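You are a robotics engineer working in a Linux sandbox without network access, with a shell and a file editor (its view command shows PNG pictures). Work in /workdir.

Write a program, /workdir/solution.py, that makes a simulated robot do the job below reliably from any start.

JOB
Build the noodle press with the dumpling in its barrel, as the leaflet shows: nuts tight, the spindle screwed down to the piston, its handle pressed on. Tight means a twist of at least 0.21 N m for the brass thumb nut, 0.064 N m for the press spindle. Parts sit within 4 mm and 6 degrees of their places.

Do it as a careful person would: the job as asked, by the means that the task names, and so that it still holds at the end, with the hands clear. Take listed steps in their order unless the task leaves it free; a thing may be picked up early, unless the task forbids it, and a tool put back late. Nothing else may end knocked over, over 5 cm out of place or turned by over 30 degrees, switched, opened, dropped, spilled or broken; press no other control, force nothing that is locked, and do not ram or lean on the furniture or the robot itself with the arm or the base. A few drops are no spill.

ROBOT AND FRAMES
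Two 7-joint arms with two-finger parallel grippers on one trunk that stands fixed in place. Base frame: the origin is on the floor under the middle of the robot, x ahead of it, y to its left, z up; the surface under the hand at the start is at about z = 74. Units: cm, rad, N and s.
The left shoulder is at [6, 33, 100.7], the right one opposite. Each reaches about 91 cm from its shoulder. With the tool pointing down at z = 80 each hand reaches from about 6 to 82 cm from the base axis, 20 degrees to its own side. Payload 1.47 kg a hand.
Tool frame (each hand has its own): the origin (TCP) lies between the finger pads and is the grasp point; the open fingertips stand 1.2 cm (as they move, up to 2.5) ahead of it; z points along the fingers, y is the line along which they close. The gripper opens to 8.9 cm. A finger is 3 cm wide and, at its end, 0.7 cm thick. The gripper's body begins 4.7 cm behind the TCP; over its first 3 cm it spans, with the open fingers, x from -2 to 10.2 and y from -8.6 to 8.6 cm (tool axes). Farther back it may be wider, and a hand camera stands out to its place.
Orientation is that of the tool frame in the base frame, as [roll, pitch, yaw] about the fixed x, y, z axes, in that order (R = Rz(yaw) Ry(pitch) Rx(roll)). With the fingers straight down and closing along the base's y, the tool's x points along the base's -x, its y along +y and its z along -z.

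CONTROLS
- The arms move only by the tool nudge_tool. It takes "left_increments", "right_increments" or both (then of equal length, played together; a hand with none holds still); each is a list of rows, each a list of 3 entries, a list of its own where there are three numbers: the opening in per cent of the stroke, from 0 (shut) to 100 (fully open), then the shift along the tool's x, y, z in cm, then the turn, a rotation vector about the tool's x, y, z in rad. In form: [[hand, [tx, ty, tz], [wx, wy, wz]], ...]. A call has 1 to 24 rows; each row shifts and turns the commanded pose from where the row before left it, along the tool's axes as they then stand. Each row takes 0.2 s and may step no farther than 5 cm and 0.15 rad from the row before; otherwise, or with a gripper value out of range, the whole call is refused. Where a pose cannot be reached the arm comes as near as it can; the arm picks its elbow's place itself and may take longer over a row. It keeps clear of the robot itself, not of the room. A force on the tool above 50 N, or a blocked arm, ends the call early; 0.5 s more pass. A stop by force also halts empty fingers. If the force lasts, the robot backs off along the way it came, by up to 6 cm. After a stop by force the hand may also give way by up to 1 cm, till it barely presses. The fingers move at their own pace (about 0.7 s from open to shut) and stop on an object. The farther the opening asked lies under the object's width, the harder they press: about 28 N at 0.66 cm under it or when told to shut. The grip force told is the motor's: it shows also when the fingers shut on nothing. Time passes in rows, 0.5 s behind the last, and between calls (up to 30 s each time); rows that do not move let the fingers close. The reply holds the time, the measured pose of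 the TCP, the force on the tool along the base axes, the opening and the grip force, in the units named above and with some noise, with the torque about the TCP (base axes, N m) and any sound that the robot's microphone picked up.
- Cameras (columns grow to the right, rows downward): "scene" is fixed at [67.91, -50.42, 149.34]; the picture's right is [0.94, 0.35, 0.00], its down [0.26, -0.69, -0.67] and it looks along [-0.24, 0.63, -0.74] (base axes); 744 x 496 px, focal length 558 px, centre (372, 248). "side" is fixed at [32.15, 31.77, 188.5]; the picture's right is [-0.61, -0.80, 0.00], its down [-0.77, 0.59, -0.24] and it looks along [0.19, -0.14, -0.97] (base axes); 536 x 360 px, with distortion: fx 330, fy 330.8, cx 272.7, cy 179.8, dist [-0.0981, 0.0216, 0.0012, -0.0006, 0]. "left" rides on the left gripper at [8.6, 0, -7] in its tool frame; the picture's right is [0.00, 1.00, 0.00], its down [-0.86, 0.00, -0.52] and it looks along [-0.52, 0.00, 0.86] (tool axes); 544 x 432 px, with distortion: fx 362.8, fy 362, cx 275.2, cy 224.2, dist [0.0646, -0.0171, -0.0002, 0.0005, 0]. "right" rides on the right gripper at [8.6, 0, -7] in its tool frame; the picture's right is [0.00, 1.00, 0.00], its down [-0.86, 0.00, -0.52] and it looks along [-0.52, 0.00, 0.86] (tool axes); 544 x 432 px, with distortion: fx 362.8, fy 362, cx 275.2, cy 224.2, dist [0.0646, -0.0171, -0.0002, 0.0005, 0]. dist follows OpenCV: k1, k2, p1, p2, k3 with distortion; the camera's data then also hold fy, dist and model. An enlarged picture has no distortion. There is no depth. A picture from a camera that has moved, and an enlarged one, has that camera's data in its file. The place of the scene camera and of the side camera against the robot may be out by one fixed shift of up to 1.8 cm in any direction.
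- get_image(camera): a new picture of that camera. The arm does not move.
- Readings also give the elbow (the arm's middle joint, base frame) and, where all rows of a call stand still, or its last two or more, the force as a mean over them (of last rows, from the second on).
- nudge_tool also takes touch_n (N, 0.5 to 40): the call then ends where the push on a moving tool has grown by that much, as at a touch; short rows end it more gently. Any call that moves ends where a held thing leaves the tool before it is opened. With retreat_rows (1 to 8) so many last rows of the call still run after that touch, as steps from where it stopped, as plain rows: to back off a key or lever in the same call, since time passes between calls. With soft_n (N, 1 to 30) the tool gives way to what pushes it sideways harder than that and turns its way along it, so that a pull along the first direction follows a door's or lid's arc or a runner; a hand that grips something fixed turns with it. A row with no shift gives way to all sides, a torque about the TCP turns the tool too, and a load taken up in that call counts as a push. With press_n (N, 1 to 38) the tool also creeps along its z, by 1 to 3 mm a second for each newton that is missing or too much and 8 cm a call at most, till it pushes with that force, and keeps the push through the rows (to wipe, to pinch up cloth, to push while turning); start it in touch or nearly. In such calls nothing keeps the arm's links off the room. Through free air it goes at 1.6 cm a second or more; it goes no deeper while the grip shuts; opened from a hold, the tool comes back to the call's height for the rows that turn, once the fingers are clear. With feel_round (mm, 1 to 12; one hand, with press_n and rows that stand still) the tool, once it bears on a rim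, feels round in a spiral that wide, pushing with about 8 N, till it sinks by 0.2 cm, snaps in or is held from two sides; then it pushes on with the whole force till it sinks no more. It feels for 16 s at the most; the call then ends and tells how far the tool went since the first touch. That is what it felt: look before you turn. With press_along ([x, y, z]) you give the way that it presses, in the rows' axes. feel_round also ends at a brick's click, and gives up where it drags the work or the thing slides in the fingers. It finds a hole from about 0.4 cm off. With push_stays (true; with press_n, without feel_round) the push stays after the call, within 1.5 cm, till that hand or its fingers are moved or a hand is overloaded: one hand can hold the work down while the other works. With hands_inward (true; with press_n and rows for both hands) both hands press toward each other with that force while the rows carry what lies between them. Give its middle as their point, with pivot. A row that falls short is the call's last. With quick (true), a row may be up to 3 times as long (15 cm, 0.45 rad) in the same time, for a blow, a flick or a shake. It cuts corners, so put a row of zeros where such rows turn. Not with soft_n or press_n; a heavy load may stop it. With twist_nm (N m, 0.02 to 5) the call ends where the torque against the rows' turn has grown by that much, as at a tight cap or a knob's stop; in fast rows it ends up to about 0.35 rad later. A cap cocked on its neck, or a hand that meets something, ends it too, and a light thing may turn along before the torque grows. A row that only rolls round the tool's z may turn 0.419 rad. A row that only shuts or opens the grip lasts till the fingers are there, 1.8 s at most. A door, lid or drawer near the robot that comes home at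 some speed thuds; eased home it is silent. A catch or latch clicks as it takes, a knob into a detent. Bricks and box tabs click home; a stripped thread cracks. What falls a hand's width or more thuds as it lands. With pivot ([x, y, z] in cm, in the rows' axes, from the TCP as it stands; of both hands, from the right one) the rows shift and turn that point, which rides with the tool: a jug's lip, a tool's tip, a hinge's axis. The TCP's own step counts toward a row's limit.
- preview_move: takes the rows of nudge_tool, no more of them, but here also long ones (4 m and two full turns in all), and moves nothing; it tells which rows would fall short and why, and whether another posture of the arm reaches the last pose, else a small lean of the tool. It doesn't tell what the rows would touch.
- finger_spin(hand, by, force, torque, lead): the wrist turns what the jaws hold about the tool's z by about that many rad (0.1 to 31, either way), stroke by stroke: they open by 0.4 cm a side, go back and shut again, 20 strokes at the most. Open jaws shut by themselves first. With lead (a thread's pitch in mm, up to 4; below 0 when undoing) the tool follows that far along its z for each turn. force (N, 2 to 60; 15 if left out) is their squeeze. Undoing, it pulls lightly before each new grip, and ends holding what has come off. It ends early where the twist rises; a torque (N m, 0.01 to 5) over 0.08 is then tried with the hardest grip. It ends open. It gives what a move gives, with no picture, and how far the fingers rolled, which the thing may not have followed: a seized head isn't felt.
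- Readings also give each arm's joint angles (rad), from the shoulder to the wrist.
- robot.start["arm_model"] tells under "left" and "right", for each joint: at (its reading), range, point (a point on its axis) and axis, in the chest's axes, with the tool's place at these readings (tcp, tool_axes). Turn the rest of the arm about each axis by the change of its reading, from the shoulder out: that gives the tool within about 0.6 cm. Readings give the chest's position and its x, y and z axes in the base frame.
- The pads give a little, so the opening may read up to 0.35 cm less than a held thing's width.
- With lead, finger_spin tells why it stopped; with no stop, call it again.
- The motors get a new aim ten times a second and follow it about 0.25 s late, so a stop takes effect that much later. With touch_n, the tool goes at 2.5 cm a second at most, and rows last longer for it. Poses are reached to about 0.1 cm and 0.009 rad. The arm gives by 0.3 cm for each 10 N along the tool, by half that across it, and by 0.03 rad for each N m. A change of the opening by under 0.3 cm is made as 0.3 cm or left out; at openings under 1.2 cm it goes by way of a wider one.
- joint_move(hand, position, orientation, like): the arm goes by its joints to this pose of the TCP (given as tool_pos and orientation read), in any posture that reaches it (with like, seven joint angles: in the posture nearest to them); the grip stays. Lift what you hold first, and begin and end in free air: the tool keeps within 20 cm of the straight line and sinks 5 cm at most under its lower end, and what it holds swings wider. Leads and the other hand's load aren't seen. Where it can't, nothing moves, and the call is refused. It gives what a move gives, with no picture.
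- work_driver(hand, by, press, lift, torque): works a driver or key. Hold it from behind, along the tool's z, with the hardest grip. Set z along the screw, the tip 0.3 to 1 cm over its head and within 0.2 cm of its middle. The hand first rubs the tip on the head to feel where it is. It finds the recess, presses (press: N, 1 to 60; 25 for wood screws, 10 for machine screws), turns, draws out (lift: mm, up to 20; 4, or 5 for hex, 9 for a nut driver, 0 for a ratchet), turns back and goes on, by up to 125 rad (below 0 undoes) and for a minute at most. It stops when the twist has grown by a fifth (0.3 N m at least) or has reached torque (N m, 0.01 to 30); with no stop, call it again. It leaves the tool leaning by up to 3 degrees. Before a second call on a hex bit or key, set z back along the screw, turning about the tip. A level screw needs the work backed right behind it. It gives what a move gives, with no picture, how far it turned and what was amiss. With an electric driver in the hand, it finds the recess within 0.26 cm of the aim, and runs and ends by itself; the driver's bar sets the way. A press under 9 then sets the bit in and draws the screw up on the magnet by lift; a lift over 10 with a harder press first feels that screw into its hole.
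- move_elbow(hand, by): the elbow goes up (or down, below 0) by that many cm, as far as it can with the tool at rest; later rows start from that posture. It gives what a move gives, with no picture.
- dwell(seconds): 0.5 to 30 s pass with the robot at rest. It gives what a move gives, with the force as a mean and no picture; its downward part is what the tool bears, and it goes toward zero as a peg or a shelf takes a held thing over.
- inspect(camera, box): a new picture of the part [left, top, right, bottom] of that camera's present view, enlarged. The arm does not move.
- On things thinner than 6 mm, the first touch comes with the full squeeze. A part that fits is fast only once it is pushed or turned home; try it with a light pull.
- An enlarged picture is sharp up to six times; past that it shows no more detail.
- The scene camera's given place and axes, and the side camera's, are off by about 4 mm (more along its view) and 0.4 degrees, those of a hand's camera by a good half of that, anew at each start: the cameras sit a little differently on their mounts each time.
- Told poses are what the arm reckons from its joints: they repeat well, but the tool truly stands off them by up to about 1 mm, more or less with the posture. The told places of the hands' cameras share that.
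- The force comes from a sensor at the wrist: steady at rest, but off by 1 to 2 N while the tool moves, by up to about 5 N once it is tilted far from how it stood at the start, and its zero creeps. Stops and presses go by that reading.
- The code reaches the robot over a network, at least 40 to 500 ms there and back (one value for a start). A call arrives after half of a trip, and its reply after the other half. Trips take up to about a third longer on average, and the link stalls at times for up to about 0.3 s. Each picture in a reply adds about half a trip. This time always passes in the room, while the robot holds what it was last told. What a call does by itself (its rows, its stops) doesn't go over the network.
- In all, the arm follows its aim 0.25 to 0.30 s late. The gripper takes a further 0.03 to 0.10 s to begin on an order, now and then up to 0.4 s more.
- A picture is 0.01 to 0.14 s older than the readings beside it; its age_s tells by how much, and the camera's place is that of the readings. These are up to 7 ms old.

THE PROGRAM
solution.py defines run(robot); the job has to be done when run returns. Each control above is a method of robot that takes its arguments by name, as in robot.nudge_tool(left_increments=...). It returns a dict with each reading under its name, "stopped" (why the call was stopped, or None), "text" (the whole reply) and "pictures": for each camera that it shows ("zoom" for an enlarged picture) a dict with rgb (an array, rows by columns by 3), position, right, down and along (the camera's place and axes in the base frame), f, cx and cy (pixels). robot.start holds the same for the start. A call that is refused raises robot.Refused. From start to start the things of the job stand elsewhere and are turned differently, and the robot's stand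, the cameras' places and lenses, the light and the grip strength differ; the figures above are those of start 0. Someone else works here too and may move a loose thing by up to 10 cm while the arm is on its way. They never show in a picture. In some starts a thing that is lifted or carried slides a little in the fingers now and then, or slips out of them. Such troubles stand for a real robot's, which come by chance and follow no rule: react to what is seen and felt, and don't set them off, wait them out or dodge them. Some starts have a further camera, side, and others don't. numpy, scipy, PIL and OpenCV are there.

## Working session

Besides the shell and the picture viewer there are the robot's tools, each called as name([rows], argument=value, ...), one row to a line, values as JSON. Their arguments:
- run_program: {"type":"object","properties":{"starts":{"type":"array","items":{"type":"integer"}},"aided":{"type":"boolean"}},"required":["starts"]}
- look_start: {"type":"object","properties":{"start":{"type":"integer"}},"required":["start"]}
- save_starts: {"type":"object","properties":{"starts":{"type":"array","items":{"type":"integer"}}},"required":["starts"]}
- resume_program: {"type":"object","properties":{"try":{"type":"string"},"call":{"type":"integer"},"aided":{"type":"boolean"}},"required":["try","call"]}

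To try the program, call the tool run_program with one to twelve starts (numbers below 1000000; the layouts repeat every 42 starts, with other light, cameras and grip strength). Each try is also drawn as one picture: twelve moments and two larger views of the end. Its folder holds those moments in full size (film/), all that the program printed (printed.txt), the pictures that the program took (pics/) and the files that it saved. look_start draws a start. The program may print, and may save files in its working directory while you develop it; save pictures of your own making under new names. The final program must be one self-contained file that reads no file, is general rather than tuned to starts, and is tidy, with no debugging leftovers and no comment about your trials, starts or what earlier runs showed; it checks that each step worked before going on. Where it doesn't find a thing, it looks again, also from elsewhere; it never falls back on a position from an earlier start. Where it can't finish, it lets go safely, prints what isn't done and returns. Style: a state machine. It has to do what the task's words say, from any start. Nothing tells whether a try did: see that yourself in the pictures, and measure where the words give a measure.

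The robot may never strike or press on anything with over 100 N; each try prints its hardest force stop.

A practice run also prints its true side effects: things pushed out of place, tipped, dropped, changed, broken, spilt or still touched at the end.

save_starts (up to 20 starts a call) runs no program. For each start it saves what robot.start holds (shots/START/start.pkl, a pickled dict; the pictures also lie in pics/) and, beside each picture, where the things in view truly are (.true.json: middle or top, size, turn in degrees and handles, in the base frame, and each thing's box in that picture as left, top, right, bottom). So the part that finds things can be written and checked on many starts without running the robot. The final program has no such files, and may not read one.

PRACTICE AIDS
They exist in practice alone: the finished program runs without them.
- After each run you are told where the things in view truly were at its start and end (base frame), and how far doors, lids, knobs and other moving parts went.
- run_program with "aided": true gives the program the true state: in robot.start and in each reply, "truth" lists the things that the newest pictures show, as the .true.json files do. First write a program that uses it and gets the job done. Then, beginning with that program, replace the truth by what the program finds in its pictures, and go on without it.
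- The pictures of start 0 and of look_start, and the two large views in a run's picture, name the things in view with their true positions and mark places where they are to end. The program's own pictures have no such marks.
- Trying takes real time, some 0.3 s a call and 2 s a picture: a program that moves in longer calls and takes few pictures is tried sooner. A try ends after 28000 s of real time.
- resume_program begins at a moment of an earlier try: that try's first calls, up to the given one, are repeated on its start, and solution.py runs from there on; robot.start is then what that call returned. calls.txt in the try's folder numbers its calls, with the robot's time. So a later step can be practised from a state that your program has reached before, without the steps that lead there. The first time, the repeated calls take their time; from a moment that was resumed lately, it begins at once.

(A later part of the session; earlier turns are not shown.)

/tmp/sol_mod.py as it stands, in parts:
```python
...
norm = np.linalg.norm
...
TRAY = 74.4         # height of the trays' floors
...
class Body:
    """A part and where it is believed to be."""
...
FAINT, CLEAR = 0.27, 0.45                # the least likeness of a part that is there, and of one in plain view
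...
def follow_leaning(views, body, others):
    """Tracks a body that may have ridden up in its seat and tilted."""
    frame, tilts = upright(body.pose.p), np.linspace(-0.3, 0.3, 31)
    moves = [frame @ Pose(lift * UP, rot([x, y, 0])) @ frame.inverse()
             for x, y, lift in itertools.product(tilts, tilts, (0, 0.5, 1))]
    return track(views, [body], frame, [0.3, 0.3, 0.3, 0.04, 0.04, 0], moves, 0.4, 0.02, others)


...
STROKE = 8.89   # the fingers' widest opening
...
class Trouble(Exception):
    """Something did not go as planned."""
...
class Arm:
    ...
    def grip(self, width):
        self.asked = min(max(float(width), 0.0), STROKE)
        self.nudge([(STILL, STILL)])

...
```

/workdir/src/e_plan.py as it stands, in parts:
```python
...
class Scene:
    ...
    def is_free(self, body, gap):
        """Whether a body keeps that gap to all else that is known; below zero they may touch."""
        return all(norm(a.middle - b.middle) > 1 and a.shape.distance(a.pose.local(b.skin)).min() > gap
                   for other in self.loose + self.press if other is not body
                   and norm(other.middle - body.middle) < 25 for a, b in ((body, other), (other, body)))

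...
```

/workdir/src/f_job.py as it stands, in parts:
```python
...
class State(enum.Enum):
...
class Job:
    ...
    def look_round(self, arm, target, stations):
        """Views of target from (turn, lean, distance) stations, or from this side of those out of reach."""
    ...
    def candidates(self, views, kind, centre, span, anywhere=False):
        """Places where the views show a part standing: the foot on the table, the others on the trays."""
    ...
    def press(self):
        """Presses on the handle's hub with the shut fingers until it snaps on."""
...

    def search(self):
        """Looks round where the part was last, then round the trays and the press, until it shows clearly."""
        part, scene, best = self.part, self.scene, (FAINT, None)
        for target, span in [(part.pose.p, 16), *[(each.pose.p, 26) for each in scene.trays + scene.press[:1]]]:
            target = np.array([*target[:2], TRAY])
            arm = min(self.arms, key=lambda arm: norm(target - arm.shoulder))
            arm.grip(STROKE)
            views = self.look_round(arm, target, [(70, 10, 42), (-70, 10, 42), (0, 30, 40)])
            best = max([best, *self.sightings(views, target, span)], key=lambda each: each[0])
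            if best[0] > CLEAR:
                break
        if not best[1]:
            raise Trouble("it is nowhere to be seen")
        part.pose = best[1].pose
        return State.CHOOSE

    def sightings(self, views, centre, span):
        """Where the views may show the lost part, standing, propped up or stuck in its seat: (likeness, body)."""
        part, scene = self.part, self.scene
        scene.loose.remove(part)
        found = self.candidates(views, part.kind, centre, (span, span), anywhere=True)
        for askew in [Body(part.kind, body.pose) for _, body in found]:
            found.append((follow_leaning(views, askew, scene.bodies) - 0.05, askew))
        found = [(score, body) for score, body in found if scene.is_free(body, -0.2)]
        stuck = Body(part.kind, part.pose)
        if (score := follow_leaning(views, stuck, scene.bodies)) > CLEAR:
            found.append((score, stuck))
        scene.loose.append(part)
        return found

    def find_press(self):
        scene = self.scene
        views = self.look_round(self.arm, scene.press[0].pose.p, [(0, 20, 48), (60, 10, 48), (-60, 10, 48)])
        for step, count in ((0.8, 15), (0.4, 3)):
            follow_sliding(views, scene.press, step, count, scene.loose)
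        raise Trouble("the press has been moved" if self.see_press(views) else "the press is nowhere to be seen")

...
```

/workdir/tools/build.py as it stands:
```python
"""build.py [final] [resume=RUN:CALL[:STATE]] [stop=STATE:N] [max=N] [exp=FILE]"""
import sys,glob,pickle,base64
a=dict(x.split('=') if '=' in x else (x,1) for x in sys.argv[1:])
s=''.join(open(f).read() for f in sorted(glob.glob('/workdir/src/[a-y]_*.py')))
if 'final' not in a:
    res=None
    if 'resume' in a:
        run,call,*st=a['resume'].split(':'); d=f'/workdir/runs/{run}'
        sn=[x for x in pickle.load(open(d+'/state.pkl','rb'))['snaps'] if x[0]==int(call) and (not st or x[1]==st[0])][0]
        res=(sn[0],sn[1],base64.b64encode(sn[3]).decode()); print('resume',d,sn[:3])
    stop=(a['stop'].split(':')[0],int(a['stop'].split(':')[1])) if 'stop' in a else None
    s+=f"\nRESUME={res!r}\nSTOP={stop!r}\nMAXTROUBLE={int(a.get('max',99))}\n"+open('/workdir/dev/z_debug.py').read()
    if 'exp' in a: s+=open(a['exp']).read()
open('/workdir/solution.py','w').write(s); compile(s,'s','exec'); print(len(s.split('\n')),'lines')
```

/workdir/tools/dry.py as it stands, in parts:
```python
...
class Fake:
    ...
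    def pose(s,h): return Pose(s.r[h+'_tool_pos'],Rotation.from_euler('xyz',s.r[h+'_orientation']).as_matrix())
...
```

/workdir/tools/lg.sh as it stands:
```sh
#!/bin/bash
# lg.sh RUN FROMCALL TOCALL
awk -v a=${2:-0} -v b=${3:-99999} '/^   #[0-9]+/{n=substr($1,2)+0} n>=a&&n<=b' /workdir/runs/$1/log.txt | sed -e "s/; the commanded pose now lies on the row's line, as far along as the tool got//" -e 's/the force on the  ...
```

```bash
cd /workdir; tools/lg.sh 046_start21 39 110 | cut -c1-200; ls runs/046_start21 runs/046_start21/pics
```

```text
 #40 [105.6] L nudge 1 p[50.44 23.09 88.07] f[-0.2 0.8 1.5] t[0.03 -0.06 0.05] w8.88 g0.1 q[-0.05 2.11 -0.71] 
 #41 [109.4] L nudge 15 p[53.68 21.51 105.17] f[0.3 0.2 -0.3] t[-0.03 0.03 0.01] w8.88 g0.0 q[0.24 1.85 1.19] 
 #43 [114.6] L nudge 20 p[48.18 7.76 105.23] f[-0.2 0.3 0.9] t[-0.03 -0.04 0.01] w8.88 g0.1 q[0.2 1.84 -1.19] 
 #45 [118.5] L nudge 14 p[45.51 17.01 103.93] f[-0.2 0.8 0.3] t[-0.11 0.01 -0.04] w8.88 g0.0 q[0.31 2.53 -0.23] 
 track dish d[0.11 0.02 0.68] r[-0.21 -9.67 -0.03] -> [40.29 15.13 74.68] yaw -0.0 like 0.79
 track dish d[0.61 0.27 0.67] r[-0.31 -9.56 -0.06] -> [40.28 15.12 74.67] yaw -0.1 like 0.79
 track dish d[-0.03 0.03 -0.16] r[-1.88 0.31 -0.] -> [39.51 16.06 73.84] yaw -0.0 like 0.33
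 track dish d[-0. 0.05 -0.01] r[-0.81 -1.2 0.] -> [51.21 15.03 75.39] yaw 0.0 like 0.28
 track dish d[0. 0. 0.] r[0. 0. 0.] -> [38.86 30.76 74.4] yaw 0.0 like 0.00
 track dish d[0. 0. 0.] r[0. 0. 0.] -> [48.46 15.7 82.5] yaw -0.1 like 0.00
 #47 [123.0] L nudge 1 p[45.53 16.99 103.95] f[0. 0.7 0.4] t[-0.09 0.04 -0.03] w8.88 g0.2 q[0.31 2.53 -0.23] 
 #48 [127.6] L nudge 19 p[50.66 54.33 105.17] f[-0.3 -0.1 -0.4] t[0.01 -0.07 -0.01] w8.88 g0.1 q[0.42 1.83 1.19] 
 #50 [132.8] L nudge 20 p[54.95 40.07 105.17] f[-0.1 0.3 0.5] t[-0.05 -0.01 0.] w8.88 g0.1 q[0.33 1.84 -1.2] 
 #52 [136.9] L nudge 14 p[47.24 45.51 104.05] f[-0.1 0.4 -0.3] t[-0.06 -0.03 -0.03] w8.88 g0.1 q[0.45 2.51 -0.33] 
 track dish d[-0.23 0.11 -0.03] r[-0.24 -0.17 0.] -> [39.01 53.9 74.37] yaw 0.0 like 0.38
 track dish d[-0.16 0.06 -0.42] r[-0.84 -0.78 -0.] -> [39.17 56.42 73.98] yaw -0.0 like 0.39
 track dish d[-0.24 0.15 0.25] r[-0.71 17.49 0.11] -> [40.75 55.21 74.65] yaw 0.1 like 0.33
 track dish d[-0.1 -0.39 -0.38] r[2.61 0.29 0.] -> [51.97 32.51 74.02] yaw 0.0 like 0.31
 track dish d[-0.29 -0.11 -0.29] r[-16.93 6.95 -0.03] -> [42.99 55.06 74.11] yaw -0.0 like 0.41
 track dish d[0. 0. 0.] r[0. 0. 0.] -> [48.46 15.7 82.5] yaw -0.1 like 0.00
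 #54 [141.2] R nudge 1 p[43.94 -58.95 110.02] f[0.5 0.1 0.1] t[-0.01 0.06 -0.01] w8.88 g0.1 q[-0.35 1.73 0.01] 
 #55 [144.4] L nudge 8 p[43.93 58.93 109.99] f[0. 0. 0.3] t[-0.02 -0.01 0.] w8.88 g0.0 q[0.46 1.73 -0.02] 
 #56 [149.0] R nudge 19 p[49.62 -8.39 105.21] f[0.6 0. 0.2] t[-0.02 0.08 0.02] w8.88 g0.1 q[0.07 1.81 -1.19] 
 #58 [154.2] R nudge 20 p[54.86 -22.3 105.16] f[0.3 0.2 0.2] t[-0.02 0.06 -0.01] w8.88 g0.0 q[0.07 1.82 1.19] 
 #60 [158.1] R nudge 14 p[46.65 -17.44 104.07] f[0. 0.1 -0.1] t[-0.01 -0.02 0.] w8.88 g0.1 q[-0.09 2.51 0.07] 
 track dish d[0. 0. 0.] r[0. 0. 0.] -> [37.32 -30.66 74.4] yaw 0.0 like 0.00
 track dish d[0. 0. 0.] r[0. 0. 0.] -> [51.97 -29.76 74.4] yaw 0.0 like 0.00
 track dish d[-0.16 -0.13 0.97] r[-14.41 -16.46 0.14] -> [38.41 -30.81 75.37] yaw 0.1 like 0.29
 track dish d[0. 0. 0.] r[0. 0. 0.] -> [60.76 -30.42 74.4] yaw 0.0 like 0.00
 track dish d[0.03 0.18 -0.3] r[-8.32 -0.78 0.06] -> [38.93 7.16 73.7] yaw 0.1 like 0.31
 track dish d[0. 0. 0.] r[0. 0. 0.] -> [48.46 15.7 82.5] yaw -0.1 like 0.00
 #62 [162.3] L nudge 1 p[43.98 58.89 110.04] f[0. -0.1 0.3] t[0.01 -0.01 -0.01] w8.88 g0.1 q[0.46 1.72 -0.02] 
 #63 [165.7] R nudge 13 p[44.11 -58.96 109.91] f[0.1 0.2 -0.1] t[-0.02 0.02 0.] w8.88 g0.1 q[-0.58 1.72 0.03] 
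 #64 [169.9] L nudge 13 p[56.54 21.01 105.09] f[0. 0. 0.] t[-0.02 -0.01 0.] w8.88 g0.1 q[1.15 1.74 1.3] 
 #66 [175.1] L nudge 20 p[51.12 7.1 105.2] f[0.1 0.3 0.6] t[-0.03 0.01 0.01] w8.88 g0.2 q[1.24 1.74 -1.05] 
 #68 [179.0] L nudge 14 p[48.4 16.16 104.03] f[0.2 0.8 0.4] t[-0.11 0.07 -0.04] w8.88 g0.1 q[0.91 2.38 -0.65] 
 track dish d[0.18 -0.07 0.81] r[-0.83 -10.82 0.03] -> [40.34 15.09 74.81] yaw 0.0 like 0.80
 track dish d[0.05 -0.07 0.02] r[0.27 0.51 0.] -> [77.25 -0.54 74.02] yaw 0.0 like 0.50
 track dish d[-0.06 0. 0.14] r[0.64 -0.12 -0.] -> [76.15 -1.75 74.14] yaw -0.0 like 0.51
 track dish d[0.16 -0.3 0.9] r[-1.23 -11.49 -0.13] -> [40.41 15.09 74.9] yaw -0.1 like 0.78
 track dish d[0.3 0.07 0.33] r[5.3 14.19 0.07] -> [76.39 0.41 74.33] yaw 0.1 like 0.35
 track dish d[0. 0. 0.] r[0. 0. 0.] -> [48.46 15.7 82.5] yaw -0.1 like 0.00
CHOOSE dish call 69 t 179 
REACH dish call 69 t 179 right lean 1 facing 60->60 
 #70 [184.0] R nudge 1 p[44.11 -58.94 109.91] f[0.5 0.3 0.] t[-0.03 0.07 0.] w1.55 g0.1 q[-0.58 1.72 0.03] 
 #71 [188.2] L nudge 13 p[43.89 58.94 109.96] f[-0.3 0.5 0.1] t[-0.07 -0.05 0.] w8.88 g0.1 q[0.85 1.73 -0.06] 
 #72 [193.6] R nudge 23 p[33.29 15.26 83.39] f[0.1 0.6 0.5] t[-0.03 0.06 -0.06] w1.55 g0.0 q[0.43 1.68 0.92] right hand out of reach, approached as far as the arm can: row 22 (row 22: the arm would me
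 #73 [194.6] R nudge 4 p[33.3 15.25 83.38] f[0. 0.7 0.4] t[-0.05 0.04 -0.07] w1.55 g0.0 q[0.43 1.68 0.92] right hand out of reach, approached as far as the arm can: row 1 (row 1: the arm would meet th
 #74 [195.5] R nudge 4 p[33.3 15.24 83.38] f[0.1 0.6 0.5] t[-0.04 0.06 -0.06] w1.55 g0.1 q[0.43 1.68 0.92] right hand out of reach, approached as far as the arm can: row 1 (row 1: the arm would meet t
TROUBLE the right hand fell short: None
RECOVER dish call 74 t 196 
SEARCH dish call 74 t 196 
 #75 [197.3] L nudge 1 p[43.84 58.97 109.98] f[0.1 -0.1 0.4] t[0. 0.01 -0.01] w8.88 g0.0 q[0.85 1.73 -0.07] 
 #76 [202.5] R nudge 22 p[44.03 -58.93 110.2] f[0.1 0.2 0.2] t[-0.03 0. 0.] w1.55 g0.0 q[-0.56 1.72 0.03] 
 #77 [205.7] L nudge 12 p[46.35 20.37 105.08] f[-0.3 -0.2 0.] t[0.02 -0.06 0.] w8.88 g0.1 q[1.07 2.05 0.5] 
 TRUE catch dish [40.0, 15.2, 75.8] -105.0 14 [73.5, 78.1]
 #79 [210.9] L nudge 20 p[39.27 7.41 105.26] f[-0.3 0.3 0.8] t[-0.02 -0.04 0.02] w8.88 g0.1 q[0.81 2.08 -1.45] 
 TRUE catch dish [40.0, 15.2, 75.8] -105.0 14 [73.5, 78.1]
 #81 [214.8] L nudge 14 p[37.55 16.57 104.02] f[-0.3 0.6 0.6] t[-0.08 0.01 -0.02] w8.88 g0.1 q[0.66 2.63 -0.72] 
 TRUE catch dish [40.0, 15.2, 75.8] -105.0 14 [73.5, 78.1]
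 track dish d[0.18 0.05 0.93] r[-0.24 -10.69 0.09] -> [40.34 15.2 74.93] yaw 0.1 like 0.80
 track dish d[0.14 0.25 0.95] r[-0.36 -10.72 0.18] -> [40.34 15.19 74.95] yaw 0.2 like 0.80
 track dish d[-0.22 0.03 -0.39] r[18.24 -20.43 -0.14] -> [41.05 16.04 73.61] yaw -0.1 like 0.43
 track dish d[0.08 0.17 0.] r[-16.89 3.49 -0.02] -> [39.54 14.27 74.] yaw -0.0 like 0.39
 track dish d[-0. -0.02 0.07] r[1.3 1.17 -0.] -> [51.42 14.92 75.47] yaw -0.0 like 0.32
 track dish d[-0. 0.1 0.13] r[0.74 0.16 0.] -> [40.34 15.19 74.94] yaw -0.0 like 0.82
CHOOSE dish call 82 t 215 
REACH dish call 82 t 215 left lean -1 facing 330->0 
 #83 [220.5] L nudge 1 p[37.56 16.56 104.02] f[-0.1 0.4 0.5] t[-0.05 0.04 -0.01] w1.55 g0.2 q[0.66 2.63 -0.72] 
 #84 [223.4] L nudge 8 p[35.61 8.61 82.65] f[-1.1 -0.4 -1.] t[0.09 -0.2 -0.05] w1.55 g0.0 q[1.74 2.43 0.31] 
 TRUE catch dish [40.0, 15.2, 75.8] -105.0 14 [73.5, 78.1]
 track dish d[0.07 0.15 0.] r[0. 0. 0.] -> [40.41 15.34 74.94] yaw -0.0 like 0.77
 #86 [225.3] L nudge 3 p[35.6 8.75 79.71] f[-0.4 -0.2 -0.9] t[0.07 -0.12 -0.02] w1.55 g0.0 q[1.84 2.43 0.34] 
 TRUE catch dish [40.0, 15.2, 75.8] -105.0 14 [73.5, 78.1]
 track dish d[-0.05 -0.05 0.] r[0. 0. 0.] -> [40.35 15.29 74.94] yaw -0.0 like 0.75
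GRASP dish call 87 t 225 
 #88 [228.2] L nudge 8 {touch_n: 7} p[36.93 10.35 77.44] f[-0.6 -0.2 -0.8] t[0.06 -0.14 -0.03] w1.55 g0.0 q[1.91 2.46 0.31] 
 #89 [229.3] L nudge 1 p[36.92 10.37 77.43] f[-0.7 -0.1 -0.9] t[0.07 -0.15 -0.03] w0.44 g25.6 q[1.91 2.46 0.32] 
 #90 [231.1] L nudge 5 p[36.94 10.42 80.87] f[-0.5 0. -1.5] t[0.02 -0.12 -0.04] w0.44 g26.5 q[1.79 2.47 0.29] 
ALIGN dish call 90 t 231 
 #91 [233.3] L nudge 7 p[48.36 9.25 85.61] f[-0.8 -0.5 -1.4] t[0.11 -0.14 -0.08] w0.44 g26.2 q[1.92 1.74 0.33] 
 TRUE catch dish [48.5, 15.0, 83.5] -77.0 2 [82.3, 84.6]
 track dish d[0.15 -0.03 0.1] r[-0.98 -1.83 -1.29] -> [48.56 14.95 82.62] yaw 28.7 like 0.73
 track foot d[-0.09 0.04 -0.] r[0. 0. 0.18] -> [51.28 15.02 74.] yaw 0.3 like 0.62
 #93 [239.3] L nudge 22 {touch_n: 7} p[51.31 9.31 79.87] f[-0.8 -0.3 -1.2] t[0.05 -0.13 -0.08] w0.44 g26.3 q[2.02 1.59 0.34] 
 TRUE catch dish [51.2, 15.1, 77.8] -74.0 1 [76.9, 78.8]
 track dish d[0. -0.04 0.] r[-0.58 -0.04 -0.] -> [51.24 15.04 77.01] yaw 30.6 like 0.75
 track foot d[-0.05 0.01 -0.] r[0. 0. -0.19] -> [51.23 15.03 74.] yaw 0.1 like 0.62
SEAT dish call 94 t 239 
 #95 [241.2] L nudge 2 {touch_n: 7} p[51.26 9.21 79.31] f[-0.5 -0.3 -1.4] t[0.08 -0.09 -0.06] w0.44 g25.5 q[2.03 1.58 0.34] 
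 #96 [244.6] L nudge 13 {touch_n: 5} p[51.15 9.18 78.2] f[-1. -0.3 1.6] t[0.16 0. -0.04] w0.44 g26.0 q[2.04 1.58 0.35] 
 #97 [246.1] L nudge 8 {touch_n: 4} p[51.16 9.18 78.2] f[-0.2 -0.4 -0.4] t[0.13 -0.06 -0.06] w0.44 g25.7 q[2.04 1.58 0.35] stopped in row 4 : TOUCH
 gap 0.02
RELEASE dish call 97 t 246 
 #98 [248.3] L nudge 6 p[51.39 7.28 80.67] f[-0.7 -0.6 -0.9] t[0.12 -0.11 -0.08] w1.6 g0.1 q[2.03 1.5 0.36] 
CHECK dish call 98 t 248 
 TRUE catch dish [51.1, 15.0, 76.2] -75.0 0 [75.4, 77.1]
 #100 [253.3] L nudge 18 p[44.1 59.05 110.03] f[0. 0.1 0.5] t[-0.04 0. 0.01] w1.6 g0.1 q[1.09 1.72 -0.09] 
 #101 [254.2] L nudge 1 p[44.13 59.01 110.02] f[-0.3 0.1 0.5] t[-0.04 -0.05 0.01] w1.6 g0.1 q[1.09 1.72 -0.09] 
 #102 [256.5] L joint p[43.97 59.01 110.01] f[-0.2 0. 0.5] t[-0.02 -0.04 0.01] w1.6 g0.1 q[0.09 1.73 -0.] 
 #103 [260.3] L nudge 14 p[63.37 18.98 94.77] f[-0.1 0.2 0.9] t[-0.02 -0.06 0.01] w1.6 g0.0 q[0.33 1.15 0.59] 
 TRUE catch dish [51.1, 15.0, 76.2] -75.0 0 [75.4, 77.1]
 track foot+ d[0.02 0.01 -0.] r[0. 0. -0.03] -> [51.25 15.04 74.] yaw 0.1 like 0.73
 fit dish d[-0.12 -0.06 0.04] r[0.51 0.35 0.] -> [51.13 14.98 75.44] top [51.14 14.96 77.14] yaw 0.1 like 0.87
CHOOSE leg call 104 t 260 
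REACH leg call 104 t 260 left lean 15 facing 315->315 
 #105 [263.1] L nudge 1 p[63.36 19.01 94.76] f[-0.2 -0.1 1.] t[0. -0.08 0.01] w5.48 g0.1 q[0.33 1.15 0.59] 
 #106 [266.6] L nudge 14 p[60.51 -1.43 102.5] f[-0.1 0.4 0.6] t[-0.07 0.01 -0.01] w5.48 g0.1 q[0.58 1.45 -0.11] 
 TRUE press leg [62.2, -3.5, 84.4] -90.0 0 [74.5, 94.4]
 track leg d[0.12 -0.31 0.] r[0. 0. 0.] -> [62.33 -3.52 74.5] yaw 0.0 like 0.63
 #108 [268.5] L nudge 3 p[60.55 -1.71 99.31] f[0. 0.7 0.8] t[-0.11 0.03 -0.01] w5.48 g0.1 q[0.56 1.51 -0.09] 
 TRUE press leg [62.2, -3.5, 84.4] -90.0 0 [74.5, 94.4]
 track leg d[0.04 -0.01 0.] r[0. 0. 0.] -> [62.37 -3.53 74.5] yaw 0.0 like 0.60
GRASP leg call 109 t 268 
 #110 [273.5] L nudge 19 {touch_n: 7} p[62.22 -3.33 91.02] f[-0.3 0.2 0.5] t[-0.03 -0.03 0.01] w5.48 g0.0 q[0.51 1.52 -0.05] 
runs/046_start21:
calls.txt
film
film.png
log.txt
pics
printed.txt
solution.py
state.pkl

runs/046_start21/pics:
057_left.json
057_left.png
060_left.json
060_left.png
062_left.json
062_left.png
066_left.json
066_left.png
069_left.json
069_left.png
071_left.json
071_left.png
077_right.json
077_right.png
079_right.json
079_right.png
082_right.json
082_right.png
087_left.json
087_left.png
089_left.json
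089_left.png
092_left.json
092_left.png
103_left.json
103_left.png
105_left.json
105_left.png
107_left.json
107_left.png
111_left.json
111_left.png
113_left.json
113_left.png
119_left.json
119_left.png
121_left.json
121_left.png
127_left.json
127_left.png
133_left.json
133_left.png
136_left.json
136_left.png
138_left.json
138_left.png
144_left.json
144_left.png
146_left.json
146_left.png
153_left.json
153_left.png
155_left.json
155_left.png
```

```bash
cd /workdir; python3 - <<'E'
p='src/f_job.py'; s=open(p).read()
a=s.index('    def search(self):'); b=s.index('    def find_press(self):')
s=s[:a]+'''    def search(self):
        """Looks round where the part was last and, unless it shows clearly there, round the trays and the press."""
        found = self.sightings(self.part.pose.p, 16)
        if all(score <= CLEAR for score, _ in found):
            for each in self.scene.trays + self.scene.press[:1]:
                found += self.sightings(each.pose.p, 26)
        score, body = max(found, key=lambda each: each[0], default=(0, None))
        if score <= FAINT:
            raise Trouble("it is nowhere to be seen")
        self.part.pose = body.pose
        return State.CHOOSE

    def sightings(self, centre, span):
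        """Where the lost part may be round centre, standing, propped up or stuck in its seat: (likeness, body)."""
        part, scene, target = self.part, self.scene, np.array([*centre[:2], TRAY])
        arm = min(self.arms, key=lambda arm: norm(target - arm.shoulder))
        arm.grip(STROKE)
        views = self.look_round(arm, target, [(70, 10, 42), (-70, 10, 42), (0, 30, 40)])
        scene.loose.remove(part)
        found = self.candidates(views, part.kind, target, (span, span), anywhere=True)
        for askew in [Body(part.kind, body.pose) for _, body in found]:
            found.append((follow_leaning(views, askew, scene.bodies) - 0.05, askew))
        found = [(score, body) for score, body in found if scene.is_free(body, -0.5 if score > 0.6 else -0.1)]
        stuck = Body(part.kind, part.pose)
        if (score := follow_leaning(views, stuck, scene.bodies)) > CLEAR:
            found.append((score, stuck))
        scene.loose.append(part)
        return found

'''+s[b:]
open(p,'w').write(s)
E
tools/lg.sh 046_start21 110 130 | cut -c1-200; python3 tools/build.py; cat tools/dry.py | head -30; timeout 500 python3 tools/dry.py 3 2>&1 | tail -5
```

```text
 #110 [273.5] L nudge 19 {touch_n: 7} p[62.22 -3.33 91.02] f[-0.3 0.2 0.5] t[-0.03 -0.03 0.01] w5.48 g0.0 q[0.51 1.52 -0.05] 
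 #111 [274.9] L nudge 1 p[62.22 -3.35 91.03] f[-0.4 0.1 0.8] t[-0.06 0.01 0.01] w0.76 g28.0 q[0.51 1.52 -0.05] 
 #112 [276.6] L nudge 5 p[62.24 -3.36 94.57] f[0.1 -0.1 -1.3] t[0. 0.02 0.01] w0.76 g27.3 q[0.55 1.47 -0.05] 
ALIGN leg call 112 t 277 
 #113 [279.1] L nudge 8 p[54.05 15.2 97.23] f[0.1 0.1 -1.1] t[-0.02 0.03 0.] w0.76 g27.7 q[0.59 2.12 -0.58] 
 TRUE press leg [54.1, 15.1, 90.7] -90.0 0 [80.7, 100.6]
 track leg d[0.02 -0. 0.01] r[-0.12 0.18 0.] -> [54.23 15.02 80.71] yaw 0.0 like 0.66
 track foot+ d[0.08 -0.05 -0.] r[0. 0. 0.08] -> [51.33 14.99 74.] yaw 0.2 like 0.73
 #115 [284.1] L nudge 17 {touch_n: 7} p[58.42 15.25 94.54] f[-0.1 0.4 -0.9] t[-0.06 0. 0.01] w0.76 g27.8 q[0.56 2. -0.51] 
 TRUE press leg [58.5, 15.2, 88.0] -89.0 0 [78.0, 98.0]
 track leg d[0.02 0.04 0.] r[-0.03 0.15 0.] -> [58.6 15.14 78.02] yaw 0.6 like 0.65
 track foot+ d[-0. -0.01 -0.] r[0. 0. 0.06] -> [51.33 14.97 74.] yaw 0.2 like 0.75
SEAT leg call 116 t 284 
 #117 [286.1] L nudge 2 {touch_n: 7} p[58.3 15.11 94.29] f[0. 0.6 -0.8] t[-0.09 0.03 0.] w0.76 g28.0 q[0.57 2.02 -0.52] 
 #118 [290.1] L nudge 16 {touch_n: 5} p[58.27 15.15 92.61] f[-0.1 0.3 -0.9] t[-0.03 0.01 0.01] w0.76 g27.1 q[0.56 2.04 -0.52] 
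 #119 [293.0] L nudge 14 {touch_n: 4} p[58.34 15.14 92.03] f[0.1 0. 0.8] t[-0.03 0. 0.01] w0.76 g27.8 q[0.56 2.05 -0.52] stopped in row 11 : TOUCH
 #120 [294.9] L nudge 6 p[58.31 15.16 92.02] f[-0.3 -0.4 3.7] t[-0.1 -0.04 0.02] w0.76 g28.2 q[0.55 2.06 -0.44] 
 gap 0.01
RELEASE leg call 120 t 295 
 #121 [298.2] L nudge 6 p[56.57 16.7 100.19] f[-0.4 -0.1 0.3] t[0.01 -0.04 0.03] w5.44 g0.0 q[0.54 2. -0.53] 
CHECK leg call 121 t 298 
 TRUE press leg [58.4, 15.0, 85.4] -89.0 0 [75.5, 95.4]
 #123 [301.3] L nudge 6 p[56.8 17.92 109.41] f[-0.1 0.4 1.1] t[-0.01 0.04 0.01] w5.44 g0.1 q[0.42 1.92 -1.11] 
 TRUE press leg [58.4, 15.0, 85.4] -89.0 0 [75.5, 95.4]
 track foot+ d[0.01 -0.01 -0.] r[0. 0. -0.19] -> [51.34 14.96 74.] yaw 0.1 like 0.75
 track leg d[-0.01 0.04 0.07] r[0.24 0.17 0.] -> [58.53 15.01 75.57] yaw 0.1 like 0.73
FINISH leg call 124 t 301 
 #125 [308.0] L nudge 18 p[44.06 59.09 110.15] f[-0.2 0.3 0.1] t[-0.06 -0.04 0.01] w5.48 g0.0 q[0.19 1.72 -0.01] 
1794 lines
"""dry run of solution.py with a kinematic fake robot and no vision"""
import sys,os; sys.path.insert(0,'/workdir/tools')
import plan42,pickle,numpy as np
from scipy.spatial.transform import Rotation
os.makedirs('/tmp/dry',exist_ok=True); os.chdir('/tmp/dry')
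G={'__name__':'solution'}; exec(compile(open('/workdir/solution.py').read(),'solution.py','exec'),G)
Pose,rot=G['Pose'],G['rot']
class Fake:
    class Refused(Exception): pass
    def __init__(s,n):
        s.start=pickle.load(open(f'/workdir/shots/{n}/start.pkl','rb')); s.r={k:v for k,v in s.start.items() if k not in('pictures','arm_model')}; s.turned=0
    def pose(s,h): return Pose(s.r[h+'_tool_pos'],Rotation.from_euler('xyz',s.r[h+'_orientation']).as_matrix())
    def set(s,h,P): s.r[h+'_tool_pos']=P.p.tolist(); s.r[h+'_orientation']=Rotation.from_matrix(P.R).as_euler('xyz').tolist()
    def nudge_tool(s,left_increments=None,right_increments=None,**k):
        h='left' if left_increments else 'right'; rows=left_increments or right_increments; assert 1<=len(rows)<=24
        job=G['_D']['job']; s.r['stopped']=None; s.r['text']=''
        for o,t,w in rows:
            assert 0<=o<=100.0001 and np.linalg.norm(t)<=5 and (np.linalg.norm(w)<=0.15 or (not any(t) and not any(w[:2]) and abs(w[2])<0.419)),(o,t,w)
            P=s.pose(h)@Pose(t,rot(w)); s.r['clock']+=0.2
            if 'twist_nm' in k:
                s.turned+=np.linalg.norm(w)
                if s.turned>37: s.r['stopped']='twist'; break
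            st=G['_D']['state'].name
            if st in('SEAT',) and 'touch_n' in k and job.arm.load and (P@job.arm.hold).p[2]<job.scene.place(job.step).p[2]-0.05: s.r['stopped']='touch'; s.r['text']='heard: snap'; s.turned=0; break
            s.set(h,P); w=o*0.0889
            tight=job.todo and w<job.step.width and st not in('SURVEY','PRESS')
            s.r[h+'_width']=job.step.width if tight else w; s.r[h+'_gripper_force']=5 if tight else 0
        s.r['clock']+=0.8; s.r[h+'_ft_torque']=[0,0,0.5*(s.turned>37 and s.r[h+'_gripper_force']>1)]; return dict(s.r)
    def joint_move(s,hand,position,orientation,like):
        s.r[hand+'_tool_pos']=position; s.r[hand+'_orientation']=orientation; s.r[hand+'_joint angles']=like; return dict(s.r)
dumpling: it is not in its place
  (call 370, CHECK)
dumpling: it is not in its place
Not done: dumpling, piston, sleeve, sleeve, sleeve, yoke, nut, nut, nut, spindle, handle
clock 613.6000000000013 calls 371 left to do 11
```

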